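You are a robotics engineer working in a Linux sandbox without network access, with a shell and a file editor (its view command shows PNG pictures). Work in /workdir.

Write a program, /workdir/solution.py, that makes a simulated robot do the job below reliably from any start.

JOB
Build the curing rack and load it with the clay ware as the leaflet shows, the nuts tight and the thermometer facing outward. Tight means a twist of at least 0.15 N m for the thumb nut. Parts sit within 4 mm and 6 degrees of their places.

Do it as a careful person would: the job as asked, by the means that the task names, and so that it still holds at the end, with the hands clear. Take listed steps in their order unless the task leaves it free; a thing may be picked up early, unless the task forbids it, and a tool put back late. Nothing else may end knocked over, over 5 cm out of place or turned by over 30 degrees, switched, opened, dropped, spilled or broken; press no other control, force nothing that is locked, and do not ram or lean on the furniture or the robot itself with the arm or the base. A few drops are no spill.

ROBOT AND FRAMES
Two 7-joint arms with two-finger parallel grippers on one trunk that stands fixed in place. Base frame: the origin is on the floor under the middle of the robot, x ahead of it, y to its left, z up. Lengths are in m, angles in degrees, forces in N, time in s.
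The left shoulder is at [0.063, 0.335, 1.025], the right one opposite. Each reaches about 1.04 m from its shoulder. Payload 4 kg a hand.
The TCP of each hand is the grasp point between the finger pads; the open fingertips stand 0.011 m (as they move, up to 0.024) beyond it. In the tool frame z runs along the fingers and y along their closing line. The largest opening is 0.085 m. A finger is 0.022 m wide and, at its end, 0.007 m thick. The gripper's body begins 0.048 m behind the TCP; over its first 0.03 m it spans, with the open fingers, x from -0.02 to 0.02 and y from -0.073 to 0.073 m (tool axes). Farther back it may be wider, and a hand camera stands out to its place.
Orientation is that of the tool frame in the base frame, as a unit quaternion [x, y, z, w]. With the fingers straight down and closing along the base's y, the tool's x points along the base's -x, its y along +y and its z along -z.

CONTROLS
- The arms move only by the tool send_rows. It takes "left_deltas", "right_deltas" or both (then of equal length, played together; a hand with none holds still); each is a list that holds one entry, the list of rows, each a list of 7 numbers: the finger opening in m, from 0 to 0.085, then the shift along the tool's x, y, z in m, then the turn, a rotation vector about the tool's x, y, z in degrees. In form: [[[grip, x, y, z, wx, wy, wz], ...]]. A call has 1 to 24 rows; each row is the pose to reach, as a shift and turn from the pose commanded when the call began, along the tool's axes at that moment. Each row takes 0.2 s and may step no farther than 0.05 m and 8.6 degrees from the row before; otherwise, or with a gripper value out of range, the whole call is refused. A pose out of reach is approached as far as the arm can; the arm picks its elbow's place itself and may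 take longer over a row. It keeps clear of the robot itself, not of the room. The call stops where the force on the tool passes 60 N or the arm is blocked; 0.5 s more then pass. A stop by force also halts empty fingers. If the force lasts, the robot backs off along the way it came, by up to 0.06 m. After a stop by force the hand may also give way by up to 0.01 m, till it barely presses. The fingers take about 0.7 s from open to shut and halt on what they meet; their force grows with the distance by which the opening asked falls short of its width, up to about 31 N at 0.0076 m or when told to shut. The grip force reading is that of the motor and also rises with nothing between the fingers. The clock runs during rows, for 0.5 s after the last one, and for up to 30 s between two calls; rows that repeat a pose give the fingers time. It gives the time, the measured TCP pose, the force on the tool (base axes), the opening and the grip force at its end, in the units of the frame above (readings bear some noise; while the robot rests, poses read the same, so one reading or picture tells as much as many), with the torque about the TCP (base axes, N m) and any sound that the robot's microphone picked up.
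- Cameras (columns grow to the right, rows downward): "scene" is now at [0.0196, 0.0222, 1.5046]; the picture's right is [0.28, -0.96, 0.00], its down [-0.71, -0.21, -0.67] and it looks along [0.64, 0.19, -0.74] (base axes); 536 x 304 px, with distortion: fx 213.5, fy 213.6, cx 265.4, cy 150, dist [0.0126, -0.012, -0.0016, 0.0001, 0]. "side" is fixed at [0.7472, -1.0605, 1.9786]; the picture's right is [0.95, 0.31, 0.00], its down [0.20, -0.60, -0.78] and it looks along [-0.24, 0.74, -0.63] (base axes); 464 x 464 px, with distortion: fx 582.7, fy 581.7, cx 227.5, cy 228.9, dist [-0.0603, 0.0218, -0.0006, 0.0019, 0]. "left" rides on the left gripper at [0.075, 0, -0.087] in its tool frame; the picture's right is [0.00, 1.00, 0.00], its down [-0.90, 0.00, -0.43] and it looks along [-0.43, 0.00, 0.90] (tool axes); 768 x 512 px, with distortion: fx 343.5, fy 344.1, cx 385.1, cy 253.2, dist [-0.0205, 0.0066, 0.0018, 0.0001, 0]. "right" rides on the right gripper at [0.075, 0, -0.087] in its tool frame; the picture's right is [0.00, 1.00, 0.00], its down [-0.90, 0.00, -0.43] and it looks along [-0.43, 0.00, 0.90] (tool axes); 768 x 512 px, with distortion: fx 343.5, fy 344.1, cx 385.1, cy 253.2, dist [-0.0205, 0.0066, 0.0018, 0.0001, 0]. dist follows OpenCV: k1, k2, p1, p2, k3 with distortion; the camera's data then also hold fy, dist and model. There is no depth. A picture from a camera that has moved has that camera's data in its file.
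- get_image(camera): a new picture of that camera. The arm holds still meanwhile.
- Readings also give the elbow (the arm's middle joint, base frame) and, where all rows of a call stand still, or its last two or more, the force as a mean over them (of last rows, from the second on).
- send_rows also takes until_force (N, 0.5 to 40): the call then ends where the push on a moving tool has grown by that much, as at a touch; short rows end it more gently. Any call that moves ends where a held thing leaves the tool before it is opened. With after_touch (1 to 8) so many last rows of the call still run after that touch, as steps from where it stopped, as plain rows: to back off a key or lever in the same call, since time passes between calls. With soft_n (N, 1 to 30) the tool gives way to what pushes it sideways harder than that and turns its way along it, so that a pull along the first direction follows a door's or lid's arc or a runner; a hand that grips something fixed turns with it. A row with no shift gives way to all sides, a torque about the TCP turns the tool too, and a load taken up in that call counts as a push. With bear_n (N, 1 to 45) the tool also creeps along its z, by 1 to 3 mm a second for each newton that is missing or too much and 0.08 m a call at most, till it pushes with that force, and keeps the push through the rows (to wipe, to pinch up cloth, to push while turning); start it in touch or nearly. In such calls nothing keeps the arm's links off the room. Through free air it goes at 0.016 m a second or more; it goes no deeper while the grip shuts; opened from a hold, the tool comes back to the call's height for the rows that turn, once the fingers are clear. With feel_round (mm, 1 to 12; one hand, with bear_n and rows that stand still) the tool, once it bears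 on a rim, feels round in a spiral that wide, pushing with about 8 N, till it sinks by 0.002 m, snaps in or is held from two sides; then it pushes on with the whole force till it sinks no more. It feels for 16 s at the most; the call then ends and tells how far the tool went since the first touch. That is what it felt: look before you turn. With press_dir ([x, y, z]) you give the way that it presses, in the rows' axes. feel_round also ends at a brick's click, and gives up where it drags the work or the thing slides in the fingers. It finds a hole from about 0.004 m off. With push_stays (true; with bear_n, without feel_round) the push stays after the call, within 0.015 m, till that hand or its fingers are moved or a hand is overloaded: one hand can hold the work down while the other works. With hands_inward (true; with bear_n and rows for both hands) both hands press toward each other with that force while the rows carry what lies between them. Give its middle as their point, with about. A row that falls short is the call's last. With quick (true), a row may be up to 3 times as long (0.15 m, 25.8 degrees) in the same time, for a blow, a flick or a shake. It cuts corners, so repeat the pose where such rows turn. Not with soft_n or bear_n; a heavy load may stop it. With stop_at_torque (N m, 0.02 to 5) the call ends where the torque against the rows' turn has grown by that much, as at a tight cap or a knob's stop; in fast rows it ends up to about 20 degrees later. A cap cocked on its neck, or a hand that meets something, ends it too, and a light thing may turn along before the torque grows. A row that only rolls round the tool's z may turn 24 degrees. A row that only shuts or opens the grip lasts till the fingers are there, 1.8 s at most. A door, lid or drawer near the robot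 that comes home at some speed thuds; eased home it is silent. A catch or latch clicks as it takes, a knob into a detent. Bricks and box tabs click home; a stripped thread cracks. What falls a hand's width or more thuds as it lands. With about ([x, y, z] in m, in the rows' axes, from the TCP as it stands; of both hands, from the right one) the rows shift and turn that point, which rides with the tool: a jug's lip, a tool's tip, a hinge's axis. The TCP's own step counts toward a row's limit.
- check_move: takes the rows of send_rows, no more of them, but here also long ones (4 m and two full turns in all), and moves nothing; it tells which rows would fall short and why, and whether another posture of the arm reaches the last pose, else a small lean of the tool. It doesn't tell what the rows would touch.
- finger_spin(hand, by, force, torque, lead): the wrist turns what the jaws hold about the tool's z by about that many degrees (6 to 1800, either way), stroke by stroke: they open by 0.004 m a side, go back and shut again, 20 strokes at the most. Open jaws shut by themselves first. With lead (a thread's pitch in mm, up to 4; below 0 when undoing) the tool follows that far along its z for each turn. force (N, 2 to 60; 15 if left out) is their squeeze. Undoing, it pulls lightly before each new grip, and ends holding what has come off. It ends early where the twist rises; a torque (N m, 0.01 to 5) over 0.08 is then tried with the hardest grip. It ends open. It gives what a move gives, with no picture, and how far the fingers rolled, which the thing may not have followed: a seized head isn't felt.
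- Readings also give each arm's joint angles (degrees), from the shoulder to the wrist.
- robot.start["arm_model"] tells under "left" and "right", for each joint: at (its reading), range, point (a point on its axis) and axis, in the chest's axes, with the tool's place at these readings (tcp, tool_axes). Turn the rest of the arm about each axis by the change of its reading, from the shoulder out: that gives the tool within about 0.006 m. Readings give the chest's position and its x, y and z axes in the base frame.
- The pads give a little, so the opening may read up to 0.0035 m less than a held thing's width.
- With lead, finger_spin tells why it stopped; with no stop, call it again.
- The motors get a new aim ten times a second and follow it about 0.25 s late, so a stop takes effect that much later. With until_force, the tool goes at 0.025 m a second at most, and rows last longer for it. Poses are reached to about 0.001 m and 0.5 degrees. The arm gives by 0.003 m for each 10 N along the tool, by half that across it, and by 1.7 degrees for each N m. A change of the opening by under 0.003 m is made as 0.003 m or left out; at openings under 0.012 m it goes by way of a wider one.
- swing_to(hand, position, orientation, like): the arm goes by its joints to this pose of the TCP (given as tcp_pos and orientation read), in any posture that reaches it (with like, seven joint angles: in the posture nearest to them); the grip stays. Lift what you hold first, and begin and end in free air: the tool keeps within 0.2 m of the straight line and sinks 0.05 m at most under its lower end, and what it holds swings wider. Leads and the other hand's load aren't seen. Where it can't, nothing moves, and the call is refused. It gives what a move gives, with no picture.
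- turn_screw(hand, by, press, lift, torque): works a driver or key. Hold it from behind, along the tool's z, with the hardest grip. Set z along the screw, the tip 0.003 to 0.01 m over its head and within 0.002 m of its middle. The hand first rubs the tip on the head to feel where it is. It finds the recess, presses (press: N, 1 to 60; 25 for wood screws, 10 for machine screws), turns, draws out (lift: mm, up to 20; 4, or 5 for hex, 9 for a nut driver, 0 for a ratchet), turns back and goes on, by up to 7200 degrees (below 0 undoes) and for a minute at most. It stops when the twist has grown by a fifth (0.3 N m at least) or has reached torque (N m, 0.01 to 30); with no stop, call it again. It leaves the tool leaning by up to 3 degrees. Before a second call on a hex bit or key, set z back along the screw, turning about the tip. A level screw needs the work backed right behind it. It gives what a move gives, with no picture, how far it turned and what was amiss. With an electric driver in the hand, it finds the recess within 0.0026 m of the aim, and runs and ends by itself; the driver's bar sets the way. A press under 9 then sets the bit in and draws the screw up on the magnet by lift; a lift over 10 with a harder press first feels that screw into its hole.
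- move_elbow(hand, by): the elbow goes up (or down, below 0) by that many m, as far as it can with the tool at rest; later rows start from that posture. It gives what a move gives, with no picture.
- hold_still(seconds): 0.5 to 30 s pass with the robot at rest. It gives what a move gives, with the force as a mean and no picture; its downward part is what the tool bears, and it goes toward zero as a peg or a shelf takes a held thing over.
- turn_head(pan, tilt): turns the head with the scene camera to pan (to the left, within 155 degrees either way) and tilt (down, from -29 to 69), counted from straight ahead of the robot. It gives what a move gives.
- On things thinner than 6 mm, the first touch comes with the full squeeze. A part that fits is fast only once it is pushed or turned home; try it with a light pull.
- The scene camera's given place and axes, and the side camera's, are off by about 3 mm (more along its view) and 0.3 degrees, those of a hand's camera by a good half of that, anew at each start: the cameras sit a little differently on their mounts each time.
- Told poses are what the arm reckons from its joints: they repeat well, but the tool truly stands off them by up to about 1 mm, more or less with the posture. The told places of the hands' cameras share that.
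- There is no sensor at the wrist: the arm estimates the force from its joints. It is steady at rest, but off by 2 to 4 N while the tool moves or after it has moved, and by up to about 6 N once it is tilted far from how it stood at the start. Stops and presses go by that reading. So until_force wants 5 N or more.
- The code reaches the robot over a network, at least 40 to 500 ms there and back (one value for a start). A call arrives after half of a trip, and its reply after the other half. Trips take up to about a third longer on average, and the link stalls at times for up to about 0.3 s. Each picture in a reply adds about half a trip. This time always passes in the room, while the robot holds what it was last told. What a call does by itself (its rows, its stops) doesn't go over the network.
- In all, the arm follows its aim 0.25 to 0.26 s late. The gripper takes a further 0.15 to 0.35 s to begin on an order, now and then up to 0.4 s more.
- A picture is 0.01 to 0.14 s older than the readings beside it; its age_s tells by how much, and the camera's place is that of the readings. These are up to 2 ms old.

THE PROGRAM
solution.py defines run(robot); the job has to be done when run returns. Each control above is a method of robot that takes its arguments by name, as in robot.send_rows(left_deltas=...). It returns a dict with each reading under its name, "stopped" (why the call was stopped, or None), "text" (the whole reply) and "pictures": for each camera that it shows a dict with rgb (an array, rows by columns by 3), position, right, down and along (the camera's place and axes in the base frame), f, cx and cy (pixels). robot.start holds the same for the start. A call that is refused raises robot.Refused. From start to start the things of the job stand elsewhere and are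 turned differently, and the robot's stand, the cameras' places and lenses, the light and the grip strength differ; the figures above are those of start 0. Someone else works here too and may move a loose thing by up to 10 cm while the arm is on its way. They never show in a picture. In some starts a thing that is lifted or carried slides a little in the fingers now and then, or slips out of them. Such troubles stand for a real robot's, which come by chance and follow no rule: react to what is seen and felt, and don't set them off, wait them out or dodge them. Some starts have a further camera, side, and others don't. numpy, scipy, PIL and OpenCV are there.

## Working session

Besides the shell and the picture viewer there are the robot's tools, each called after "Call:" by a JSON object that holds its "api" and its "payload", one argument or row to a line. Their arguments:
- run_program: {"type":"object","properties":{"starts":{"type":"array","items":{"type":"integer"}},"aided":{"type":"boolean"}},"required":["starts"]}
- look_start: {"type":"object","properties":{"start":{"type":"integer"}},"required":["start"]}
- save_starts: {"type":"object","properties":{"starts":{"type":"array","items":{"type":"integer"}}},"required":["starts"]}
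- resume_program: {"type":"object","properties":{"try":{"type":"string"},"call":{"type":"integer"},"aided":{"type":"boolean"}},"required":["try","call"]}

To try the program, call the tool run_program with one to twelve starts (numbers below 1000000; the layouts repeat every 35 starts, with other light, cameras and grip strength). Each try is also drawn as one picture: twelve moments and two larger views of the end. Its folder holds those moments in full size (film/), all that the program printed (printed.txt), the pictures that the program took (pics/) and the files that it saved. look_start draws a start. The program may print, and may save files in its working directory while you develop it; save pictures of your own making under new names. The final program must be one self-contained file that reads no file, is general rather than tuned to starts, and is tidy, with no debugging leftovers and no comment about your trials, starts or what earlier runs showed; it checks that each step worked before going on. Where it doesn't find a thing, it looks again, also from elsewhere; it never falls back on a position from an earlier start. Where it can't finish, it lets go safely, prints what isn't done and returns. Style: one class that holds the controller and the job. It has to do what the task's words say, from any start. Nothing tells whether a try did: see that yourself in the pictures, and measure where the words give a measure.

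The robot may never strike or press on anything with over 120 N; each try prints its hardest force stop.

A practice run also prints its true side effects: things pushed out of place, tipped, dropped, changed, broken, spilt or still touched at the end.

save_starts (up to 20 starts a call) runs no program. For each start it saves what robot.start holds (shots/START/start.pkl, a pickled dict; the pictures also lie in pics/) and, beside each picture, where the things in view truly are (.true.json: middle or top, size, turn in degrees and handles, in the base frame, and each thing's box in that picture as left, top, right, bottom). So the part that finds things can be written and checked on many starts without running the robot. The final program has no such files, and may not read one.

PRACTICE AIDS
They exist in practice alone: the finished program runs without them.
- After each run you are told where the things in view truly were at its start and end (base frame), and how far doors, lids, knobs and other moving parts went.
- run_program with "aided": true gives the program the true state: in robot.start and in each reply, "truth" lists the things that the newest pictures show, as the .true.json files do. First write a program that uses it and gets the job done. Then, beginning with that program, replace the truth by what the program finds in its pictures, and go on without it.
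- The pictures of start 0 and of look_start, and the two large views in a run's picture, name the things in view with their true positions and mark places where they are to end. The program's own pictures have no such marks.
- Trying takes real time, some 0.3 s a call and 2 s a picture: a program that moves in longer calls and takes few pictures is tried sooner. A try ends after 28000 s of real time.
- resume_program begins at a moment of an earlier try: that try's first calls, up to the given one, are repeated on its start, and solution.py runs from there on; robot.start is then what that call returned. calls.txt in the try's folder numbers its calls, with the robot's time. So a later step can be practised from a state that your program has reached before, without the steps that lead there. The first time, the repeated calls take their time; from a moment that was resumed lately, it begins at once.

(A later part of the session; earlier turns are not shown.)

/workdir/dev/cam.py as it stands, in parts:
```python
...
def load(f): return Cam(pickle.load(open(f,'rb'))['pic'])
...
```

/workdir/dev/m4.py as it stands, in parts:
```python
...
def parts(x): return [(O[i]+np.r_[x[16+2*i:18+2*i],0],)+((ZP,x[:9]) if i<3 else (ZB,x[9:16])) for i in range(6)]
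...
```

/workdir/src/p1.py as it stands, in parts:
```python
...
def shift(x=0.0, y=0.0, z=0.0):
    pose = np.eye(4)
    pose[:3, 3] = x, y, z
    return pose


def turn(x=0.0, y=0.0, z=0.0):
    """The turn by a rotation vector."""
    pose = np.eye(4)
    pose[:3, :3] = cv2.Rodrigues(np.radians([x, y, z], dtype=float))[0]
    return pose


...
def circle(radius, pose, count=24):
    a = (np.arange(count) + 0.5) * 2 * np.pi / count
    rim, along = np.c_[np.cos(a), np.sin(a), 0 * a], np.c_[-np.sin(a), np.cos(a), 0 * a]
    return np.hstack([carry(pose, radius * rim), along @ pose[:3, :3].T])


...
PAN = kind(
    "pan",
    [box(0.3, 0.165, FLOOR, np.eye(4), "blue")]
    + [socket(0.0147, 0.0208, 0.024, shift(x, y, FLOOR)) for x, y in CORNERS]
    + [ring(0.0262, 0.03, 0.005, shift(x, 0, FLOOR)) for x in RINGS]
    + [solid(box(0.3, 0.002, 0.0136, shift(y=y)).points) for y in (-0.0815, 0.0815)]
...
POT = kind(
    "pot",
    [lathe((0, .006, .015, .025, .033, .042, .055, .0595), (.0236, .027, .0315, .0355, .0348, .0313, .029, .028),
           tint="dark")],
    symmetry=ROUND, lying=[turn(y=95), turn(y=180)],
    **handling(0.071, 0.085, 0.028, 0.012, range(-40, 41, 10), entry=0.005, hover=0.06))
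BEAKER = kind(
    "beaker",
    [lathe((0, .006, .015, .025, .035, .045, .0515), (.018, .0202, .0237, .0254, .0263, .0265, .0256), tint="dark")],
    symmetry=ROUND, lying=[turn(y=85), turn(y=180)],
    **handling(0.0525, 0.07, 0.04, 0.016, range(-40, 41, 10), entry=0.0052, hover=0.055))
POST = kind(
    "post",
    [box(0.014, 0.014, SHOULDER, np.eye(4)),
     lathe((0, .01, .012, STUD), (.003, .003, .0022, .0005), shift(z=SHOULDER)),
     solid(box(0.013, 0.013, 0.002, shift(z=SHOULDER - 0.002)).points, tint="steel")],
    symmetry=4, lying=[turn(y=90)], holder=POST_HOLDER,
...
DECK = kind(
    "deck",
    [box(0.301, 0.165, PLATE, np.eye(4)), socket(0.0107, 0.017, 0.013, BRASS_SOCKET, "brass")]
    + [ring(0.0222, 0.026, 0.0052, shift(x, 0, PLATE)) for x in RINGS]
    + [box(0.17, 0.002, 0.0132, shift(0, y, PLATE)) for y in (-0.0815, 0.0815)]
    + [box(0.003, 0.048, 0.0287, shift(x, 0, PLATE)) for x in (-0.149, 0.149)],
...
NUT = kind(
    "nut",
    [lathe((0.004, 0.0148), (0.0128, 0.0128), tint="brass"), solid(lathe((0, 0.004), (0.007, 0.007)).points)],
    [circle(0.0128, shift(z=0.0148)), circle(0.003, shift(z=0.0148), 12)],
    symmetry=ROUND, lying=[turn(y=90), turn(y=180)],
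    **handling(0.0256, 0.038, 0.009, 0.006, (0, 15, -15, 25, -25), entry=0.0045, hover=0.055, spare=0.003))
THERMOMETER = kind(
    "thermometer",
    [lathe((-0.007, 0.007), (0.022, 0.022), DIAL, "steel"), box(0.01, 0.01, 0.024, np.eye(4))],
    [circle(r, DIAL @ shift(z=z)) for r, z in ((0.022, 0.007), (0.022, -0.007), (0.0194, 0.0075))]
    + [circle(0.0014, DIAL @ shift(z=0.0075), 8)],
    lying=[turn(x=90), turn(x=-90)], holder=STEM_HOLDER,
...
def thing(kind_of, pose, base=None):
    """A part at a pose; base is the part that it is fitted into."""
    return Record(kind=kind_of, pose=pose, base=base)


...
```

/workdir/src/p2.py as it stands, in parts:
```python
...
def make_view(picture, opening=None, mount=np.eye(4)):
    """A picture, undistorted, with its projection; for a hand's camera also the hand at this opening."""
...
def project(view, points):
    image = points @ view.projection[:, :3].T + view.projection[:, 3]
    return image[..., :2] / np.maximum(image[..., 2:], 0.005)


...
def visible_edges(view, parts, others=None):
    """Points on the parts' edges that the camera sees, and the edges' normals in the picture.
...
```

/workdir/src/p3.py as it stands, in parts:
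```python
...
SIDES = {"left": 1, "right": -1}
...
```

```bash
cd /workdir && ls runs | tail -8; ls runs/019_start2 | head -20; cut -c1-190 runs/019_start2/log.txt | head -120
```

```text
018_start59
018_start62
018_start66
018_start68
019_start2
019_start20
019_start3
019_start5
calls.txt
film
film.png
log.txt
pics
printed.txt
solution.py
v001.jpg
v001.pkl
v002.jpg
v002.pkl
v003.jpg
v003.pkl
v004.jpg
v004.pkl
v005.jpg
v005.pkl
v006.jpg
v006.pkl
v007.jpg
    5.3 c1     order swing_to {'hand': 'left'} -> None  z1.2193 F[1.0, 0.1, -0.6] Tz-0.01 w0.085
   10.9 c2     order swing_to {'hand': 'right'} -> None  z1.2188 F[-0.6, 1.7, -1.6] Tz-0.27 w0.085
   34.2 c14   survey 
     leaflet(0.7627,0.1738,1.0447 y-0.1 t0.0)
     pan(0.5141,0.2309,0.9291 y91.8 t0.0)
     deck(0.5999,0.5005,0.9406 y2.3 t0.0)
     pot(0.5932,-0.1096,0.9546 y0.0 t0.0)
     pot(0.7247,-0.1044,0.9545 y0.0 t0.0)
     pot(0.4934,-0.0457,0.9546 y0.0 t0.0)
     beaker(0.4932,-0.2080,0.9507 y0.0 t0.0)
     beaker(0.6296,-0.2120,0.9506 y0.0 t0.0)
     beaker(0.7005,-0.2001,0.9507 y0.0 t0.0)
     nut(0.5438,-0.2772,0.9324 y0.0 t0.0)
     nut(0.6595,-0.2725,0.9324 y0.0 t0.0)
     nut(0.4855,-0.2792,0.9324 y0.0 t0.0)
     nut(0.6015,-0.2749,0.9324 y0.0 t0.0)
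     post(0.6197,0.6259,0.9791 y2.7 t0.0)
     post(0.4802,0.6202,0.9790 y2.2 t0.0)
     post(0.6897,0.6289,0.9790 y2.1 t0.0)
     post(0.5499,0.6232,0.9790 y3.2 t0.0)
     thermometer(0.7300,-0.2646,0.9580 y-88.8 t0.0)
   34.2 c14    pick pot(0.4934,-0.0457,0.9546 y0.0 t0.0) left
   61.1 c18     examine v7 True pot(0.4934,-0.0453,0.9498 y-0.0 t13.0) err[0.4,0.7,-1.2 T16] q1.88 s1.00
   66.2 c20     order send_rows {'until_force': 8.0} -> None  z0.9512 F[0.2, 0.7, 0.4] Tz0.02 w0.085
   66.2 c21     examine v8 True pot(0.4938,-0.0460,0.9509 y-0.1 t17.3) err[0.8,0.0,-0.1 T16] q1.51 s0.73
   68.1 c22     order send_rows {'until_force': 8.0} -> None  z0.9531 F[0.9, 0.7, 1.0] Tz-0.06 w0.085
   68.1 c23     examine v9 True pot(0.4937,-0.0458,0.9504 y-0.1 t17.4) err[0.7,0.2,-0.6 T16] q1.64 s0.83
   72.5 c25    insert
   76.4 c27     measure_seat v10 True pan(0.5139,0.2309,0.9274 y91.9 t0.0) err[-0.1,0.9,-1.6 y-0.1 T0] q1.32
   76.4 c27     measure_load v10 True pot(0.5117,0.3124,0.9737 y46.8 t0.7) err[0.7,0.4,-1.3 T2] q2.01 in[-0.3369 -0.0344  3.5062]
   78.4 c29     measure_seat v11 True pan(0.5141,0.2307,0.9271 y91.9 t0.0) err[0.1,0.7,-1.9 y-0.1 T0] q1.38
   78.4 c29     measure_load v11 True pot(0.5110,0.3105,0.9546 y46.8 t0.3) err[-0.0,0.5,-1.4 T2] q2.01 in[-0.4845 -0.0834  3.5178]
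   80.7 c30     order send_rows {'until_force': 6.0} -> stopped in row 2 (left hand): the force on the tool changed by as much as was asked; the commanded pose now lies on the row's line, as
   80.7 c30    release
   84.3 c33    measure_seat v12 True pan(0.5145,0.2307,0.9270 y92.0 t0.0) err[0.5,0.7,-2.0 y-0.0 T0] q1.42
   84.3 c33    examine v12 True pot(0.5119,0.3124,0.9474 y47.0 t0.0) err[-0.1,0.4,-1.6 T0] q2.04 s1.00
   84.3 c33   fill SEATED pot(0.5119,0.3124,0.9474 y47.0 t0.0) err[-0.1,0.4,-1.6 T0] cpu 16
   84.3 c33    pick pot(0.5932,-0.1096,0.9546 y0.0 t0.0) left
   89.6 c35     examine v13 True pot(0.5926,-0.1101,0.9554 y0.0 t0.0) err[0.6,-0.1,0.4 T0] q2.41 s1.00
   94.6 c37     order send_rows {'until_force': 8.0} -> None  z0.9568 F[-0.1, 0.7, 0.5] Tz0.14 w0.0846
   94.6 c38     examine v14 True pot(0.5929,-0.1099,0.9553 y0.0 t0.0) err[0.9,0.1,0.3 T0] q2.24 s0.80
   99.3 c40    insert
  103.2 c42     measure_seat v15 True pan(0.5146,0.2282,0.9270 y91.2 t0.0) err[0.6,-1.8,-2.0 y-0.8 T0] q1.27
  103.2 c42     measure_load v15 True pot(0.5143,0.2311,0.9720 y-12.7 t0.5) err[1.3,0.1,0.0 T0] q2.21 in[ 0.5319 -0.1953  2.2332]
  106.4 c45     measure_seat v16 True pan(0.5150,0.2286,0.9272 y91.2 t0.0) err[1.0,-1.4,-1.8 y-0.8 T0] q1.23
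  106.4 c45     measure_load v16 True pot(0.5147,0.2281,0.9550 y-13.7 t1.6) err[0.7,0.1,-0.0 T0] q2.18 in[ 0.7291 -0.1753  2.0201]
  108.4 c47     measure_seat v17 True pan(0.5149,0.2284,0.9273 y91.2 t0.0) err[0.9,-1.6,-1.7 y-0.8 T0] q1.28
  108.4 c47     measure_load v17 True pot(0.5153,0.2286,0.9555 y-14.2 t0.9) err[1.3,-0.4,0.5 T1] q2.22 in[ 0.7763 -0.1187  2.0089]
  110.6 c48     order send_rows {'until_force': 6.0} -> stopped in row 2 (left hand): the force on the tool changed by as much as was asked; the commanded pose now lies on the row's line, as
  128.0 c49     order send_rows {'bear_n': 10, 'feel_round': 3} -> None  z0.9504 F[0.2, 4.5, 7.0] Tz-0.1 w0.0706
  128.0 c49    release
  132.0 c52    measure_seat v18 True pan(0.5148,0.2301,0.9286 y91.8 t0.0) err[0.8,0.1,-0.4 y-0.2 T0] q1.74
  132.0 c52    examine v18 True pot(0.5165,0.2298,0.9480 y-11.6 t1.2) err[0.5,-0.2,-1.0 T0] q2.12 s1.00
  132.0 c52   fill SEATED pot(0.5165,0.2298,0.9480 y-11.6 t1.2) err[0.5,-0.2,-1.0 T0] cpu 17
  132.0 c52    pick pot(0.7247,-0.1044,0.9545 y0.0 t0.0) right
  145.7 c56     examine v19 True pot(0.7244,-0.1059,0.9554 y-0.0 t0.0) err[1.4,-0.9,0.4 T0] q2.37 s1.00
  150.7 c58     order send_rows {'until_force': 8.0} -> None  z0.9569 F[-1.0, 0.5, -0.4] Tz-0.17 w0.085
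  150.7 c59     examine v20 True pot(0.7246,-0.1056,0.9559 y-0.0 t0.0) err[1.6,-0.6,0.9 T0] q2.35 s0.81
  155.1 c61    insert
  160.1 c63     measure_seat v21 True pan(0.5152,0.2302,0.9286 y91.8 t0.0) err[1.2,0.2,-0.4 y-0.2 T0] q1.66
  160.1 c63     measure_load v21 True pot(0.5173,0.1493,0.9733 y1.8 t2.5) err[1.3,0.3,1.3 T1] q2.03 in[ 1.6964 -0.0391  1.1293]
  162.1 c65     measure_seat v22 True pan(0.5153,0.2302,0.9286 y91.8 t0.0) err[1.3,0.2,-0.4 y-0.2 T0] q1.67
  162.1 c65     measure_load v22 True pot(0.5178,0.1502,0.9562 y1.7 t0.4) err[0.8,0.2,2.2 T3] q2.04 in[ 1.6506 -0.0149  1.0038]
  164.2 c66     order send_rows {'until_force': 6.0} -> stopped in row 1 (right hand): the force on the tool changed by as much as was asked; the commanded pose now lies on the row's line, a
  174.0 c67     order send_rows {'bear_n': 10, 'feel_round': 3} -> stopped in row 3 (right hand): it sank and bears again, or is held from two sides; the commanded pose is now the measured o
  174.0 c67    release
  177.5 c70    measure_seat v23 True pan(0.5154,0.2299,0.9286 y91.8 t0.0) err[1.4,-0.1,-0.4 y-0.2 T0] q1.77
  177.5 c70    examine v23 True pot(0.5192,0.1444,0.9469 y3.2 t3.5) err[1.2,0.4,-2.1 T0] q1.99 s1.00
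  177.5 c70   fill open pot(0.5192,0.1444,0.9469 y3.2 t3.5) err[1.2,0.4,-2.1 T0] cpu 19
  177.5 c70    pick pot(0.5192,0.1444,0.9469 y3.2 t3.5) left
  193.7 c74     examine v24 True pot(0.5179,0.1449,0.9484 y3.2 t0.0) err[-0.1,0.9,-0.6 T0] q2.00 s1.00
  198.9 c76     order send_rows {'until_force': 8.0} -> None  z0.951 F[-1.0, -1.5, 1.2] Tz0.08 w0.085
  198.9 c77     examine v25 True pot(0.5184,0.1448,0.9487 y3.2 t0.0) err[0.4,0.8,-0.3 T0] q1.97 s0.81
  203.6 c79    insert
  205.5 c81     measure_seat v26 True pan(0.5149,0.2302,0.9287 y91.8 t0.0) err[0.9,0.2,-0.3 y-0.2 T0] q1.87
  205.5 c81     measure_load v26 True pot(0.5190,0.1503,0.9745 y-13.1 t0.2) err[1.0,0.3,-0.5 T0] q1.99 in[-0.2266 -0.3413  2.5949]
  207.5 c83     measure_seat v27 True pan(0.5149,0.2303,0.9286 y91.8 t0.0) err[0.9,0.3,-0.4 y-0.2 T0] q1.88
  207.5 c83     measure_load v27 True pot(0.5175,0.1510,0.9564 y-13.1 t0.2) err[1.5,-0.0,-0.6 T0] q2.06 in[-0.4248 -0.3733  2.6909]
  209.5 c85     measure_seat v28 True pan(0.5147,0.2303,0.9287 y91.8 t0.0) err[0.7,0.3,-0.3 y-0.2 T0] q1.94
  209.5 c85     measure_load v28 True pot(0.5175,0.1500,0.9560 y-13.0 t0.3) err[0.5,-0.0,-0.0 T0] q2.06 in[-0.4218 -0.3542  2.6816]
  211.5 c87     measure_seat v29 True pan(0.5147,0.2302,0.9287 y91.8 t0.0) err[0.7,0.2,-0.3 y-0.2 T0] q1.92
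  211.5 c87     measure_load v29 True pot(0.5168,0.1501,0.9568 y-13.3 t0.3) err[0.8,0.1,-0.2 T1] q1.96 in[-0.4713 -0.3371  2.7009]
  213.9 c88     order send_rows {'until_force': 6.0} -> stopped in row 2 (left hand): the force on the tool changed by as much as was asked; the commanded pose now lies on the row's line, as
  213.9 c88    release
  217.7 c91    measure_seat v30 True pan(0.5146,0.2303,0.9289 y91.8 t0.0) err[0.6,0.3,-0.1 y-0.2 T0] q2.08
  217.7 c91    examine v30 True pot(0.5166,0.1485,0.9484 y-13.5 t0.0) err[0.6,0.5,-0.6 T0] q2.05 s1.00
  217.7 c91   fill SEATED pot(0.5166,0.1485,0.9484 y-13.5 t0.0) err[0.6,0.5,-0.6 T0] cpu 20
  217.7 c91    pick post(0.4802,0.6202,0.9790 y2.2 t0.0) left
  223.5 c93     examine v31 True post(0.4796,0.6206,0.9791 y3.6 t0.0) err[0.6,-0.4,0.1 y1.6 T0] q0.32 s1.00
  229.1 c95     order send_rows {'until_force': 8.0} -> None  z0.9971 F[0.2, -0.6, -0.8] Tz0.18 w0.0406
  229.1 c96     examine v32 True post(0.4792,0.6205,0.9794 y2.4 t0.0) err[0.2,-0.5,0.4 y0.4 T0] q0.40 s1.00
  233.4 c98    insert
  238.8 c100    measure_seat v33 True pan(0.5152,0.2302,0.9289 y91.8 t0.0) err[1.2,0.2,-0.1 y-0.2 T0] q1.96
  238.8 c100    measure_load v33 True post(0.5826,0.1006,1.0196 y1.5 t0.2) err[0.6,-0.4,0.6 y-2.5 T0] q1.50 in[-1.3298 -0.0543 17.646 ]
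  240.8 c102    measure_seat v34 True pan(0.5151,0.2299,0.9290 y91.8 t0.0) err[1.1,-0.1,-0.0 y-0.2 T0] q1.88
  240.8 c102    measure_load v34 True post(0.5819,0.1006,1.0001 y1.9 t0.1) err[0.9,-0.4,1.1 y-2.1 T0] q1.55 in[-1.1969 -0.1    17.3817]
  242.8 c104    measure_seat v35 True pan(0.5152,0.2304,0.9288 y91.7 t0.0) err[1.2,0.4,-0.2 y-0.3 T0] q1.86
  242.8 c104    measure_load v35 True post(0.5822,0.0999,0.9995 y2.0 t0.1) err[1.2,-0.1,1.5 y-2.0 T0] q1.45 in[-1.4041 -0.0014 17.5159]
  245.8 c105    order send_rows {'until_force': 6.0} -> stopped in row 2 (left hand): the force on the tool changed by as much as was asked; the commanded pose now lies on the row's line, as
  245.8 c105   release
  249.8 c108   measure_seat v36 True pan(0.5150,0.2301,0.9287 y91.8 t0.0) err[1.0,0.1,-0.3 y-0.2 T0] q1.89
  249.8 c108   examine v36 True post(0.5823,0.1000,0.9728 y3.5 t0.0) err[0.3,0.0,-0.2 y-0.5 T0] q1.68 s0.83
  249.8 c108  fill SEATED post(0.5823,0.1000,0.9728 y3.5 t0.0) err[0.3,0.0,-0.2 y-0.5 T0] cpu 21
  249.8 c108   pick post(0.5499,0.6232,0.9790 y3.2 t0.0) left
  255.4 c110    examine v37 True post(0.5496,0.6234,0.9791 y2.8 t0.0) err[0.6,0.4,0.1 y0.8 T0] q1.66 s1.00
  261.0 c112    order send_rows {'until_force': 8.0} -> None  z0.997 F[1.8, -1.9, 0.6] Tz0.24 w0.0402
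  261.0 c113    examine v38 True post(0.5498,0.6232,0.9796 y3.3 t0.0) err[0.8,0.2,0.6 y1.3 T0] q0.42 s1.00
  263.0 c114    order send_rows {'until_force': 8.0} -> None  z0.9981 F[0.7, -1.4, -0.4] Tz0.11 w0.0402
  263.0 c115    examine v39 True post(0.5496,0.6232,0.9798 y2.9 t0.0) err[0.6,0.2,0.8 y0.9 T0] q0.41 s1.00
  267.4 c117   insert
  270.4 c119    measure_seat v40 True pan(0.5150,0.2302,0.9284 y91.9 t0.0) err[1.0,0.2,-0.6 y-0.1 T0] q1.96
  270.4 c119    measure_load v40 True post(0.5744,0.3654,1.0163 y1.6 t0.5) err[1.4,0.4,1.3 y-0.4 T0] q1.34 in[-0.536  -0.347  19.1788]
  272.4 c121    measure_seat v41 True pan(0.5149,0.2303,0.9287 y91.8 t0.0) err[0.9,0.3,-0.3 y-0.2 T0] q1.99
  272.4 c121    measure_load v41 True post(0.5739,0.3639,0.9997 y2.0 t0.8) err[1.9,-0.1,1.7 y-1.0 T0] q1.30 in[-0.1576 -0.2325 19.4629]
  274.4 c123    measure_seat v42 True pan(0.5147,0.2303,0.9285 y91.8 t0.0) err[0.7,0.3,-0.5 y-0.2 T0] q1.93
  274.4 c123    measure_load v42 True post(0.5740,0.3636,0.9991 y1.5 t0.6) err[2.0,-0.4,1.1 y-0.5 T0] q1.34 in[-0.0456 -0.0551 19.6476]
  276.4 c125    measure_seat v43 True pan(0.5147,0.2304,0.9285 y91.8 t0.0) err[0.7,0.4,-0.5 y-0.2 T0] q1.95
  276.4 c125    measure_load v43 True post(0.5737,0.3647,0.9990 y2.0 t0.7) err[1.7,-0.3,1.0 y-1.0 T0] q1.29 in[-0.0403 -0.0241 19.729 ]
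  278.3 c127    measure_seat v44 True pan(0.5149,0.2303,0.9285 y91.8 t0.0) err[0.9,0.3,-0.5 y-0.2 T0] q1.96
  278.3 c127    measure_load v44 True post(0.5738,0.3648,0.9992 y2.0 t0.8) err[1.8,0.8,0.2 y-1.0 T1] q1.19 in[ 0.1391 -0.1887 20.1065]
```

View /workdir/start0/pics/000_side.png

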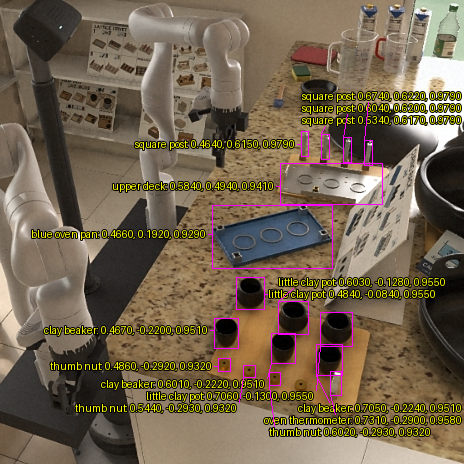

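```bash
cd /workdir && tail -n +121 runs/019_start2/log.txt | grep -v "measure_load" | cut -c1-150 | awk 'NR<=90'
```

```text
  280.3 c129    measure_seat v45 True pan(0.5147,0.2305,0.9288 y91.8 t0.0) err[0.7,0.5,-0.2 y-0.2 T0] q1.93
  283.7 c131    order send_rows {'until_force': 6.0} -> stopped in row 1 (left hand): the force on the tool changed by as much as was asked; the comma
  289.1 c132    order send_rows {'bear_n': 10, 'feel_round': 3} -> stopped in row 3 (left hand): it sank and bears again, or is held from two sides; t
  289.1 c132   release
  293.5 c135   measure_seat v46 True pan(0.5151,0.2306,0.9288 y91.8 t0.0) err[1.1,0.6,-0.2 y-0.2 T0] q1.89
  293.5 c135   examine v46 True post(0.5773,0.3663,0.9743 y2.4 t5.4) err[4.3,2.3,1.3 y0.4 T0] q0.69 s0.83
  293.5 c135  fill open post(0.5773,0.3663,0.9743 y2.4 t5.4) err[4.3,2.3,1.3 y0.4 T0] cpu 23
  293.5 c135   pick post(0.5773,0.3663,0.9743 y2.4 t5.4) left
  295.7 c137    examine v47 True post(0.5773,0.3661,0.9731 y0.1 t6.1) err[4.3,2.1,0.1 y-1.9 T0] q0.60 s0.83
  301.4 c139    order send_rows {'until_force': 8.0} -> None  z0.9911 F[0.1, -1.2, 0.7] Tz-0.03 w0.0402
  301.4 c140    examine v48 True post(0.5777,0.3657,0.9739 y-5.8 t5.2) err[4.7,1.7,0.9 y-7.8 T0] q0.84 s0.88
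  303.2 c141    order send_rows {'until_force': 8.0} -> None  z0.9919 F[2.7, -1.5, -0.4] Tz0.08 w0.0402
  303.2 c142    examine v49 True post(0.5766,0.3658,0.9734 y-10.9 t4.6) err[3.6,1.8,0.4 y-12.9 T0] q0.73 s0.88
  305.1 c143    order send_rows {'until_force': 8.0} -> None  z0.9919 F[0.6, -1.0, 0.7] Tz0.07 w0.0402
  305.1 c144    examine v50 True post(0.5765,0.3654,0.9738 y-0.7 t3.5) err[3.5,1.4,0.8 y-2.7 T0] q0.82 s0.85
  309.7 c146   insert
  311.2 c148    measure_seat v51 True pan(0.5022,0.2318,0.9290 y94.3 t0.0) err[-10.8,-8.2,-23.0 y2.3 T8] q1.36
  314.4 c151    measure_seat v52 True pan(0.4898,0.2305,0.9289 y94.6 t0.0) err[-8.2,-4.5,-13.1 y0.6 T4] q1.06
  317.7 c154    measure_seat v53 True pan(0.4791,0.2325,0.9288 y95.4 t0.0) err[-10.9,-0.5,-12.2 y0.4 T4] q1.29
  320.9 c157    measure_seat v54 True pan(0.4718,0.2328,0.9288 y98.6 t0.0) err[-9.2,-0.2,-12.2 y0.6 T4] q1.39
  324.1 c160    measure_seat v55 True pan(0.4674,0.2324,0.9288 y103.9 t0.0) err[-5.6,-2.6,-12.2 y3.9 T4] q1.25
  327.6 c163    measure_seat v56 True pan(0.4580,0.2285,0.9286 y108.3 t0.0) err[-4.0,-7.5,-13.4 y4.3 T4] q1.11
  333.0 c166    order send_rows {'until_force': 6.0} -> stopped in row 1 (left hand): the force on the tool changed by as much as was asked; the comma
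  333.0 c166   release
  336.9 c169   measure_seat v57 True pan(0.4496,0.2289,0.9288 y106.0 t0.0) err[0.6,-0.1,-0.2 y-0.0 T0] q1.83
  336.9 c169   examine v57 True post(0.4746,0.3737,0.9707 y14.2 t3.8) err[1.6,0.7,-2.3 y-1.8 T0] q1.09 s0.76
  336.9 c169  fill open post(0.4746,0.3737,0.9707 y14.2 t3.8) err[1.6,0.7,-2.3 y-1.8 T0] cpu 25
  336.9 c169   pick post(0.4746,0.3737,0.9707 y14.2 t3.8) left
  339.5 c171    examine v58 True post(0.4729,0.3728,0.9728 y19.4 t0.0) err[-0.1,-0.2,-0.2 y3.4 T0] q1.48 s0.81
  345.1 c173    order send_rows {'until_force': 8.0} -> None  z0.9914 F[-0.1, -0.2, 0.6] Tz0.06 w0.0406
  345.1 c174    examine v59 True post(0.4762,0.3742,0.9726 y14.6 t5.2) err[3.2,1.2,-0.4 y-1.4 T0] q1.22 s0.86
  347.0 c175    order send_rows {'until_force': 8.0} -> None  z0.9905 F[1.1, -1.0, -0.1] Tz0.03 w0.0406
  347.0 c176    examine v60 True post(0.4782,0.3750,0.9722 y16.5 t8.8) err[5.2,2.0,-0.8 y0.5 T0] q0.90 s0.88
  348.9 c177    order send_rows {'until_force': 8.0} -> None  z0.9901 F[1.4, -1.7, 0.3] Tz0.08 w0.0406
  348.9 c178    examine v61 True post(0.4779,0.3752,0.9725 y18.4 t8.1) err[4.9,2.2,-0.5 y2.4 T0] q0.68 s0.89
  353.3 c180   insert
  355.0 c182    measure_seat v62 True pan(0.4498,0.2287,0.9289 y106.1 t0.0) err[0.8,-0.3,-0.1 y0.1 T0] q1.80
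  358.2 c185    measure_seat v63 True pan(0.4493,0.2288,0.9284 y106.1 t0.0) err[0.3,-0.2,-0.6 y0.1 T0] q1.68
  360.2 c187    measure_seat v64 True pan(0.4498,0.2288,0.9279 y106.4 t0.0) err[0.8,-0.2,-1.1 y0.4 T0] q1.74
  362.2 c189    measure_seat v65 True pan(0.4496,0.2285,0.9276 y106.3 t0.0) err[0.6,-0.5,-1.4 y0.3 T0] q1.77
  364.2 c191    measure_seat v66 True pan(0.4496,0.2284,0.9275 y106.4 t0.0) err[0.6,-0.6,-1.5 y0.4 T0] q1.77
  366.2 c193    measure_seat v67 True pan(0.4493,0.2285,0.9272 y106.3 t0.0) err[0.3,-0.5,-1.8 y0.3 T0] q1.78
  370.5 c195    order send_rows {'until_force': 6.0} -> stopped in row 2 (left hand): the force on the tool changed by as much as was asked; the comma
  370.5 c195   release
  374.2 c198   measure_seat v68 True pan(0.4491,0.2291,0.9273 y105.9 t0.0) err[0.1,0.1,-1.7 y-0.1 T0] q1.59
  374.2 c198   examine v68 True post(0.4680,0.3729,0.9690 y16.6 t0.0) err[12.0,4.9,22.0 y0.6 T65] q0.98 s0.78
  374.2 c198  fill open post(0.4680,0.3729,0.9690 y16.6 t0.0) err[12.0,4.9,22.0 y0.6 T65] cpu 27
  374.2 c198   pick post(0.4680,0.3729,0.9690 y16.6 t0.0) left
  376.4 c200    examine v69 True post(0.4672,0.3745,0.9709 y-5.6 t2.7) err[11.2,6.5,23.9 y-21.6 T65] q0.91 s0.84
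  382.4 c202    order send_rows {'until_force': 8.0} -> None  z0.9894 F[0.0, -0.3, 1.2] Tz0.06 w0.0402
  382.4 c203    examine v70 False post(0.4672,0.3745,0.9709 y-5.6 t2.7) err[11.2,6.5,23.9 y-21.6 T65] q0.49 s0.88
  384.5 c204  fill open post(0.4672,0.3745,0.9709 y-5.6 t2.7) err[11.2,6.5,23.9 y-21.6 T65] cpu 27
  384.5 c204   pick post(0.4672,0.3745,0.9709 y-5.6 t2.7) left
  385.8 c206    examine v71 True post(0.4620,0.3700,0.9700 y10.4 t8.6) err[6.0,2.0,23.0 y-5.6 T65] q0.29 s0.84
  391.8 c208    order send_rows {'until_force': 8.0} -> None  z0.9887 F[0.7, -1.7, 1.9] Tz-0.07 w0.0402
  391.8 c209    examine v72 False post(0.4620,0.3700,0.9700 y10.4 t8.6) err[6.0,2.0,23.0 y-5.6 T65] q0.32 s0.77
  394.0 c210  fill open post(0.4620,0.3700,0.9700 y10.4 t8.6) err[6.0,2.0,23.0 y-5.6 T65] cpu 28
  394.0 c210   pick post(0.4620,0.3700,0.9700 y10.4 t8.6) left
  395.5 c212    examine v73 True post(0.4657,0.3724,0.9629 y9.3 t9.9) err[9.7,4.4,15.9 y-6.7 T65] q0.30 s0.77
  401.2 c214    order send_rows {'until_force': 8.0} -> None  z0.9805 F[-0.1, -1.5, 0.7] Tz0.09 w0.0402
  401.2 c215    examine v74 True post(0.4768,0.3606,0.9627 y20.4 t10.4) err[20.8,-7.4,15.7 y4.4 T65] q0.58 s0.84
  403.6 c216    order send_rows {'until_force': 8.0} -> None  z0.9812 F[0.8, -0.6, 1.3] Tz0.04 w0.0402
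  403.6 c217    examine v75 False post(0.4768,0.3606,0.9627 y20.4 t10.4) err[20.8,-7.4,15.7 y4.4 T65] q0.24 s0.61
  405.7 c218  fill open post(0.4768,0.3606,0.9627 y20.4 t10.4) err[20.8,-7.4,15.7 y4.4 T65] cpu 28
  405.7 c218   pick post(0.4768,0.3606,0.9627 y20.4 t10.4) left
  407.2 c220    examine v76 True post(0.4624,0.3715,0.9574 y14.9 t11.4) err[6.4,3.5,10.4 y-1.1 T65] q0.32 s0.79
  412.8 c222    order send_rows {'until_force': 8.0} -> None  z0.9749 F[0.3, -0.4, 2.7] Tz0.2 w0.0402
  412.8 c223    examine v77 True post(0.4733,0.3743,0.9593 y28.8 t10.8) err[17.3,6.3,12.3 y12.8 T65] q0.10 s0.84
  415.0 c224    order send_rows {'until_force': 8.0} -> None  z0.9775 F[0.4, -1.2, 0.2] Tz0.02 w0.0402
  415.0 c225    examine v78 True post(0.4677,0.3880,0.9640 y39.0 t11.3) err[11.7,20.0,17.0 y23.0 T65] q0.33 s0.24
  417.5 c226    order send_rows {'until_force': 8.0} -> None  z0.982 F[-0.7, -2.6, 0.0] Tz0.04 w0.0402
  417.5 c227    examine v79 False post(0.4677,0.3880,0.9640 y39.0 t11.3) err[15.7,17.0,18.0 y15.0 T67] q0.40 s0.92
  419.6 c228  fill open post(0.4677,0.3880,0.9640 y39.0 t11.3) err[15.7,17.0,18.0 y15.0 T67] cpu 29
  419.6 c228   pick post(0.4677,0.3880,0.9640 y39.0 t11.3) left
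  423.7 c230    examine v80 False post(0.4677,0.3880,0.9640 y39.0 t11.3) err[15.7,17.0,18.0 y15.0 T67] q0.22 s0.84
  423.7 c230    seek post(0.4677,0.3880,0.9640 y39.0 t11.3)
  428.4 c232  fill open post(0.3580,0.2375,0.9790 y15.5 t0.0) err[-94.0,-133.5,33.0 y-8.5 T67] cpu 30
```

```bash
cd /workdir && cat runs/019_start2/printed.txt | head -30; ls runs/019_start2/ | grep -v "^v"; cat runs/019_start20/printed.txt | head; grep -n "fill\|!!" runs/019_start20/log.txt runs/019_start5/log.txt | cut -c1-170
```

```text
not done: a post is not in its place
end 434.4 pics 81 cpu 30
calls.txt
film
film.png
log.txt
pics
printed.txt
solution.py
trying again: the post doesn't go into its seat
trying again: the post doesn't go into its seat
not done: a post is not in its place
end 702.6 pics 144 cpu 41
runs/019_start20/log.txt:38:   88.5 c32   fill open pot(0.5121,0.0773,0.9477 y76.6 t2.2) err[-0.9,0.3,-1.3 T0] cpu 17
runs/019_start20/log.txt:62:  127.6 c61   fill open pot(0.5109,0.0764,0.9481 y73.8 t1.6) err[-1.1,0.4,-0.9 T0] cpu 19
runs/019_start20/log.txt:79:  163.3 c79   fill SEATED pot(0.5108,0.0794,0.9479 y76.8 t1.6) err[-1.2,0.4,-1.1 T0] cpu 20
runs/019_start20/log.txt:101:  198.8 c104  fill SEATED pot(0.5505,0.0032,0.9481 y103.7 t0.0) err[-0.5,0.2,-0.9 T0] cpu 21
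runs/019_start20/log.txt:125:  233.5 c132  fill open pot(0.5895,-0.0680,0.9477 y58.6 t0.0) err[-0.5,-0.0,-1.3 T0] cpu 24
runs/019_start20/log.txt:141:  257.0 c150  fill SEATED pot(0.5885,-0.0684,0.9479 y58.6 t0.0) err[-0.5,-0.4,-1.1 T0] cpu 25
runs/019_start20/log.txt:166:  299.4 c178  fill open post(0.6702,-0.0813,0.9735 y-62.0 t2.9) err[2.2,0.7,0.5 y-2.0 T0] cpu 26
runs/019_start20/log.txt:191:  347.3 c208  fill open post(0.6617,-0.0846,0.9766 y-62.1 t5.2) err[5.7,2.4,3.6 y-0.1 T12] cpu 28
runs/019_start20/log.txt:235:  440.5 c259   !! insert RuntimeError("the post doesn't go into its seat")
runs/019_start20/log.txt:258:  476.7 c284  fill open post(0.6708,-0.0838,0.9743 y-152.3 t5.8) err[3.8,1.2,1.3 y0.7 T0] cpu 32
runs/019_start20/log.txt:297:  535.5 c332  fill open post(0.6781,-0.0760,0.9784 y-149.9 t4.8) err[5.1,2.0,5.4 y-0.9 T0] cpu 35
runs/019_start20/log.txt:335:  622.8 c375   !! insert RuntimeError("the post doesn't go into its seat")
runs/019_start20/log.txt:357:  673.4 c399  fill open post(0.6699,-0.0766,0.9757 y-149.7 t2.7) err[-1.1,0.4,2.7 y-0.7 T0] cpu 39
runs/019_start20/log.txt:375:  694.4 c418  fill open post(0.6752,-0.0757,0.9756 y-150.0 t5.8) err[4.2,1.3,2.6 y1.0 T0] cpu 41
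runs/019_start5/log.txt:35:   81.5 c31   fill SEATED pot(0.5698,0.2419,0.9479 y39.6 t0.0) err[-1.2,-1.1,-1.1 T0] cpu 16
runs/019_start5/log.txt:59:  115.0 c56   fill SEATED pot(0.4869,0.2509,0.9480 y39.4 t0.0) err[-1.1,-1.1,-1.0 T0] cpu 18
runs/019_start5/log.txt:76:  178.4 c78   fill open pot(0.4040,0.2565,0.9482 y-50.2 t2.4) err[-1.0,0.5,-0.8 T0] cpu 20
runs/019_start5/log.txt:114:  272.2 c134  fill open pot(0.4059,0.2566,0.9505 y-50.3 t7.7) err[-1.1,-1.4,-2.5 T9] cpu 23
runs/019_start5/log.txt:139:  323.1 c163  fill open pot(0.4028,0.2573,0.9475 y-35.6 t0.0) err[-1.2,-0.7,-1.5 T0] cpu 25
runs/019_start5/log.txt:157:  350.2 c185  fill SEATED pot(0.4033,0.2582,0.9476 y-35.8 t0.0) err[-1.7,-0.8,-1.4 T0] cpu 26
runs/019_start5/log.txt:171:  378.0 c200  fill open post(0.6134,0.1743,0.9724 y-9.8 t4.0) err[1.4,-0.7,-0.6 y-4.8 T0] cpu 27
runs/019_start5/log.txt:192:  423.0 c224  fill open post(0.6155,0.1682,0.9768 y-1.0 t4.0) err[3.5,-2.8,3.8 y4.0 T0] cpu 29
runs/019_start5/log.txt:196:  432.5 c230  fill open post(0.6160,0.1683,0.9757 y-1.9 t5.0) err[4.0,-2.7,2.7 y3.1 T0] cpu 29
runs/019_start5/log.txt:200:  441.1 c236  fill open post(0.6158,0.1683,0.9760 y-3.1 t4.5) err[3.8,-2.7,3.0 y1.9 T0] cpu 29
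runs/019_start5/log.txt:204:  449.8 c242  fill open post(0.6157,0.1681,0.9755 y-1.7 t4.8) err[3.7,-2.9,2.5 y3.3 T0] cpu 29
runs/019_start5/log.txt:208:  458.3 c248  fill open post(0.6160,0.1684,0.9764 y-1.4 t4.9) err[4.0,-2.6,3.4 y3.6 T0] cpu 29
runs/019_start5/log.txt:214:  468.9 c256  fill open post(0.6140,0.1681,0.9679 y-0.6 t8.0) err[2.0,-2.9,-5.1 y4.4 T0] cpu 30
runs/019_start5/log.txt:218:  477.8 c262  fill open post(0.6157,0.1684,0.9706 y0.7 t7.4) err[3.7,-2.6,-2.4 y5.7 T0] cpu 30
```

```bash
cd /workdir/dev && cat cam.py | head -30; grep -n "def tile" -A12 ef.py; cat > rp.py <<'EOF'
import sys,glob,pickle,time,os
exec(open('/workdir/src/p1.py').read()+open('/workdir/src/p2.py').read()+open('/workdir/src/p3.py').read()+open('/workdir/src/p4.py').read())
np.set_printoptions(precision=4,suppress=True,linewidth=170)
KINDS={'blue oven pan':PAN,'little clay pot':POT,'clay beaker':BEAKER,'square post':POST,'upper deck':DECK,'thumb nut':NUT,'oven thermometer':THERMOMETER}
def truths(truth):
    L=[]
    for t in truth:
        k=KINDS.get(t['name'])
        if k is None: continue
        p=thing(k,shift(*t['centre'])@turn(z=t['yaw'])@shift(*-k.middle)); p.t=t; L.append(p)
    return L
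def rp(run,n):
    """view, record"""
    base=f'/workdir/runs/{run}/v{n:03d}'
    d=Record(**pickle.load(open(base+'.pkl','rb')))
    pic=dict(d.pic,rgb=cv2.imread(base+'.jpg')[...,::-1])
    hand=d.camera
    v=make_view(pic,d.state[hand+'_width'],d.mount) if hand in SIDES else make_view(pic)
    d.parts=[thing(globals()[n],p) for n,p,b in d.things]
    for t,(n,p,b) in zip(d.parts,d.things): t.base=None if b is None else d.parts[b]
    d.true=truths(d.truth); d.picture=pic
    return v,d
def count(run): return len(glob.glob(f'/workdir/runs/{run}/v*.pkl'))
def paint(v,P=None,z=1,im=None,col=(0,255,0),g=.7):
    if im is None: im=cv2.resize((255*(v.rgb/255)**g).clip(0,255).astype(np.uint8),None,fx=z,fy=z,interpolation=cv2.INTER_CUBIC)
    if P is not None:
        for p in (project(v,P)+.5)*z-.5: cv2.circle(im,tuple(np.round(p).astype(int).tolist()),1 if z>1 else 0,col,-1)
    return im
def crop(v,im,P,z,m=20):
    q=project(v,P); a=np.clip(q.min(0)-m,0,[767,511]).astype(int); b=np.clip(q.max(0)+m,0,[767,511]).astype(int)
    return im[a[1]*z:b[1]*z,a[0]*z:b[0]*z]
def tile(ims,W=1500):
    rows=[];cur=[];w=0
    for im in ims:
        if cur and w+im.shape[1]>W: rows.append(cur);cur=[];w=0
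        cur.append(im);w+=im.shape[1]+4
    rows.append(cur)
    H=sum(max(i.shape[0] for i in r)+4 for r in rows); W=max(sum(i.shape[1]+4 for i in r) for r in rows)
    out=np.zeros((H,W,3),np.uint8);y=0
    for r in rows:
        x=0
        for i in r: out[y:y+i.shape[0],x:x+i.shape[1]]=i;x+=i.shape[1]+4
        y+=max(i.shape[0] for i in r)+4
    return out
def save(im,f='a'): cv2.imwrite(f'/workdir/dev/{f}.png',im[...,::-1])
EOF
cat > u1.py <<'EOF'
from rp import *
ims=[]
for run,n in (('019_start2',15),('019_start2',23)):
    v,d=rp(run,n)
    pan=[t for t in d.true if t.kind is PAN]
    others=[t for t in d.true if t.kind is not PAN]
    P,N=visible_edges(v,pan,others)
    im=paint(v,P,2)
    for o in others:
        if o.kind is POT: paint(v,visible_edges(v,[o],[])[0],2,im,(255,0,0))
    ims.append(im[:800])
    print([(t.t['name'],t.t['centre'],t.t['yaw'],t.t['tilt']) for t in d.true if t.kind in (PAN,POT)])
save(tile(ims))
EOF
python3 u1.py
```

```text
import numpy as np, cv2, pickle, json
from scipy.optimize import least_squares
class Cam:
    def __init__(s,p):
        s.rgb=p.get('rgb'); s.c=np.array(p['position'],float)
        R=np.array([p['right'],p['down'],p['along']],float); u,_,v=np.linalg.svd(R); s.R=u@v
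        s.K=np.array([[p['f'],0,p['cx']],[0,p.get('fy',p['f']),p['cy']],[0,0,1.]]); s.d=np.array(p.get('dist',[0]*5),float)
    def proj(s,P):
        P=np.asarray(P,float); q=(P-s.c)@s.R.T; x=q[...,0]/q[...,2]; y=q[...,1]/q[...,2]; r=x*x+y*y
        k1,k2,p1,p2,k3=s.d; g=1+r*(k1+r*(k2+r*k3))
        return np.stack([s.K[0,0]*(x*g+2*p1*x*y+p2*(r+2*x*x))+s.K[0,2], s.K[1,1]*(y*g+p1*(r+2*y*y)+2*p2*x*y)+s.K[1,2]],-1)
    def ray(s,uv):
        uv=np.asarray(uv,float); n=cv2.undistortPoints(uv.reshape(-1,1,2),s.K,s.d).reshape(-1,2)
        return (np.c_[n,np.ones(len(n))]@s.R).reshape(uv.shape[:-1]+(3,))
    def onz(s,uv,z):
        d=s.ray(uv); return s.c+d*((z-s.c[2])/d[...,2])[...,None]
    def plane(s,o,ex,ey,w,h,res):
        a=(np.arange(int(w/res))+.5)*res-w/2; b=(np.arange(int(h/res))+.5)*res-h/2
        P=np.asarray(o)+a[None,:,None]*np.asarray(ex)+b[:,None,None]*np.asarray(ey)
        uv=s.proj(P).astype(np.float32); return cv2.remap(s.rgb,uv[...,0],uv[...,1],cv2.INTER_CUBIC)
def load(f): return Cam(pickle.load(open(f,'rb'))['pic'])
def loadpng(f):
    p=json.load(open(f[:-4]+'.json')); p['rgb']=cv2.imread(f)[...,::-1].copy(); return Cam(p)
def tri(obs):
    A=np.zeros((3,3)); b=np.zeros(3)
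    for c,uv in obs:
        d=c.ray(np.array(uv,float)); d/=np.linalg.norm(d); M=np.eye(3)-np.outer(d,d); A+=M; b+=M@c.c
    P=np.linalg.solve(A,b); return P,[np.round(c.proj(P)-uv,1) for c,uv in obs]
def save(n,im): cv2.imwrite('/workdir/dev/'+n,np.ascontiguousarray(im[...,::-1]))
45:def tile(ims,n,rot=True):
46-    h=max(i.shape[0] for i in ims); w=max(i.shape[1] for i in ims)
47-    ims=[np.pad(i[::-1,::-1] if rot else i,((0,h-i.shape[0]),(0,w-i.shape[1]),(0,0))) for i in ims]
48-    while len(ims)%n: ims.append(ims[0]*0)
49-    return np.vstack([np.hstack(ims[i:i+n]) for i in range(0,len(ims),n)])
[('blue oven pan', [0.514, 0.23, 0.929], 92.0, 0), ('little clay pot', [0.512, 0.312, 0.949], 142.0, 0), ('little clay pot', [0.513, 0.231, 0.972], -101.0, 0), ('little clay pot', [0.723, -0.105, 0.955], 20.0, 0)]
[('blue oven pan', [0.514, 0.23, 0.929], 92.0, 0), ('little clay pot', [0.512, 0.312, 0.949], 142.0, 0), ('little clay pot', [0.516, 0.23, 0.949], -101.0, 0), ('little clay pot', [0.518, 0.144, 0.949], 24.0, 0)]
```

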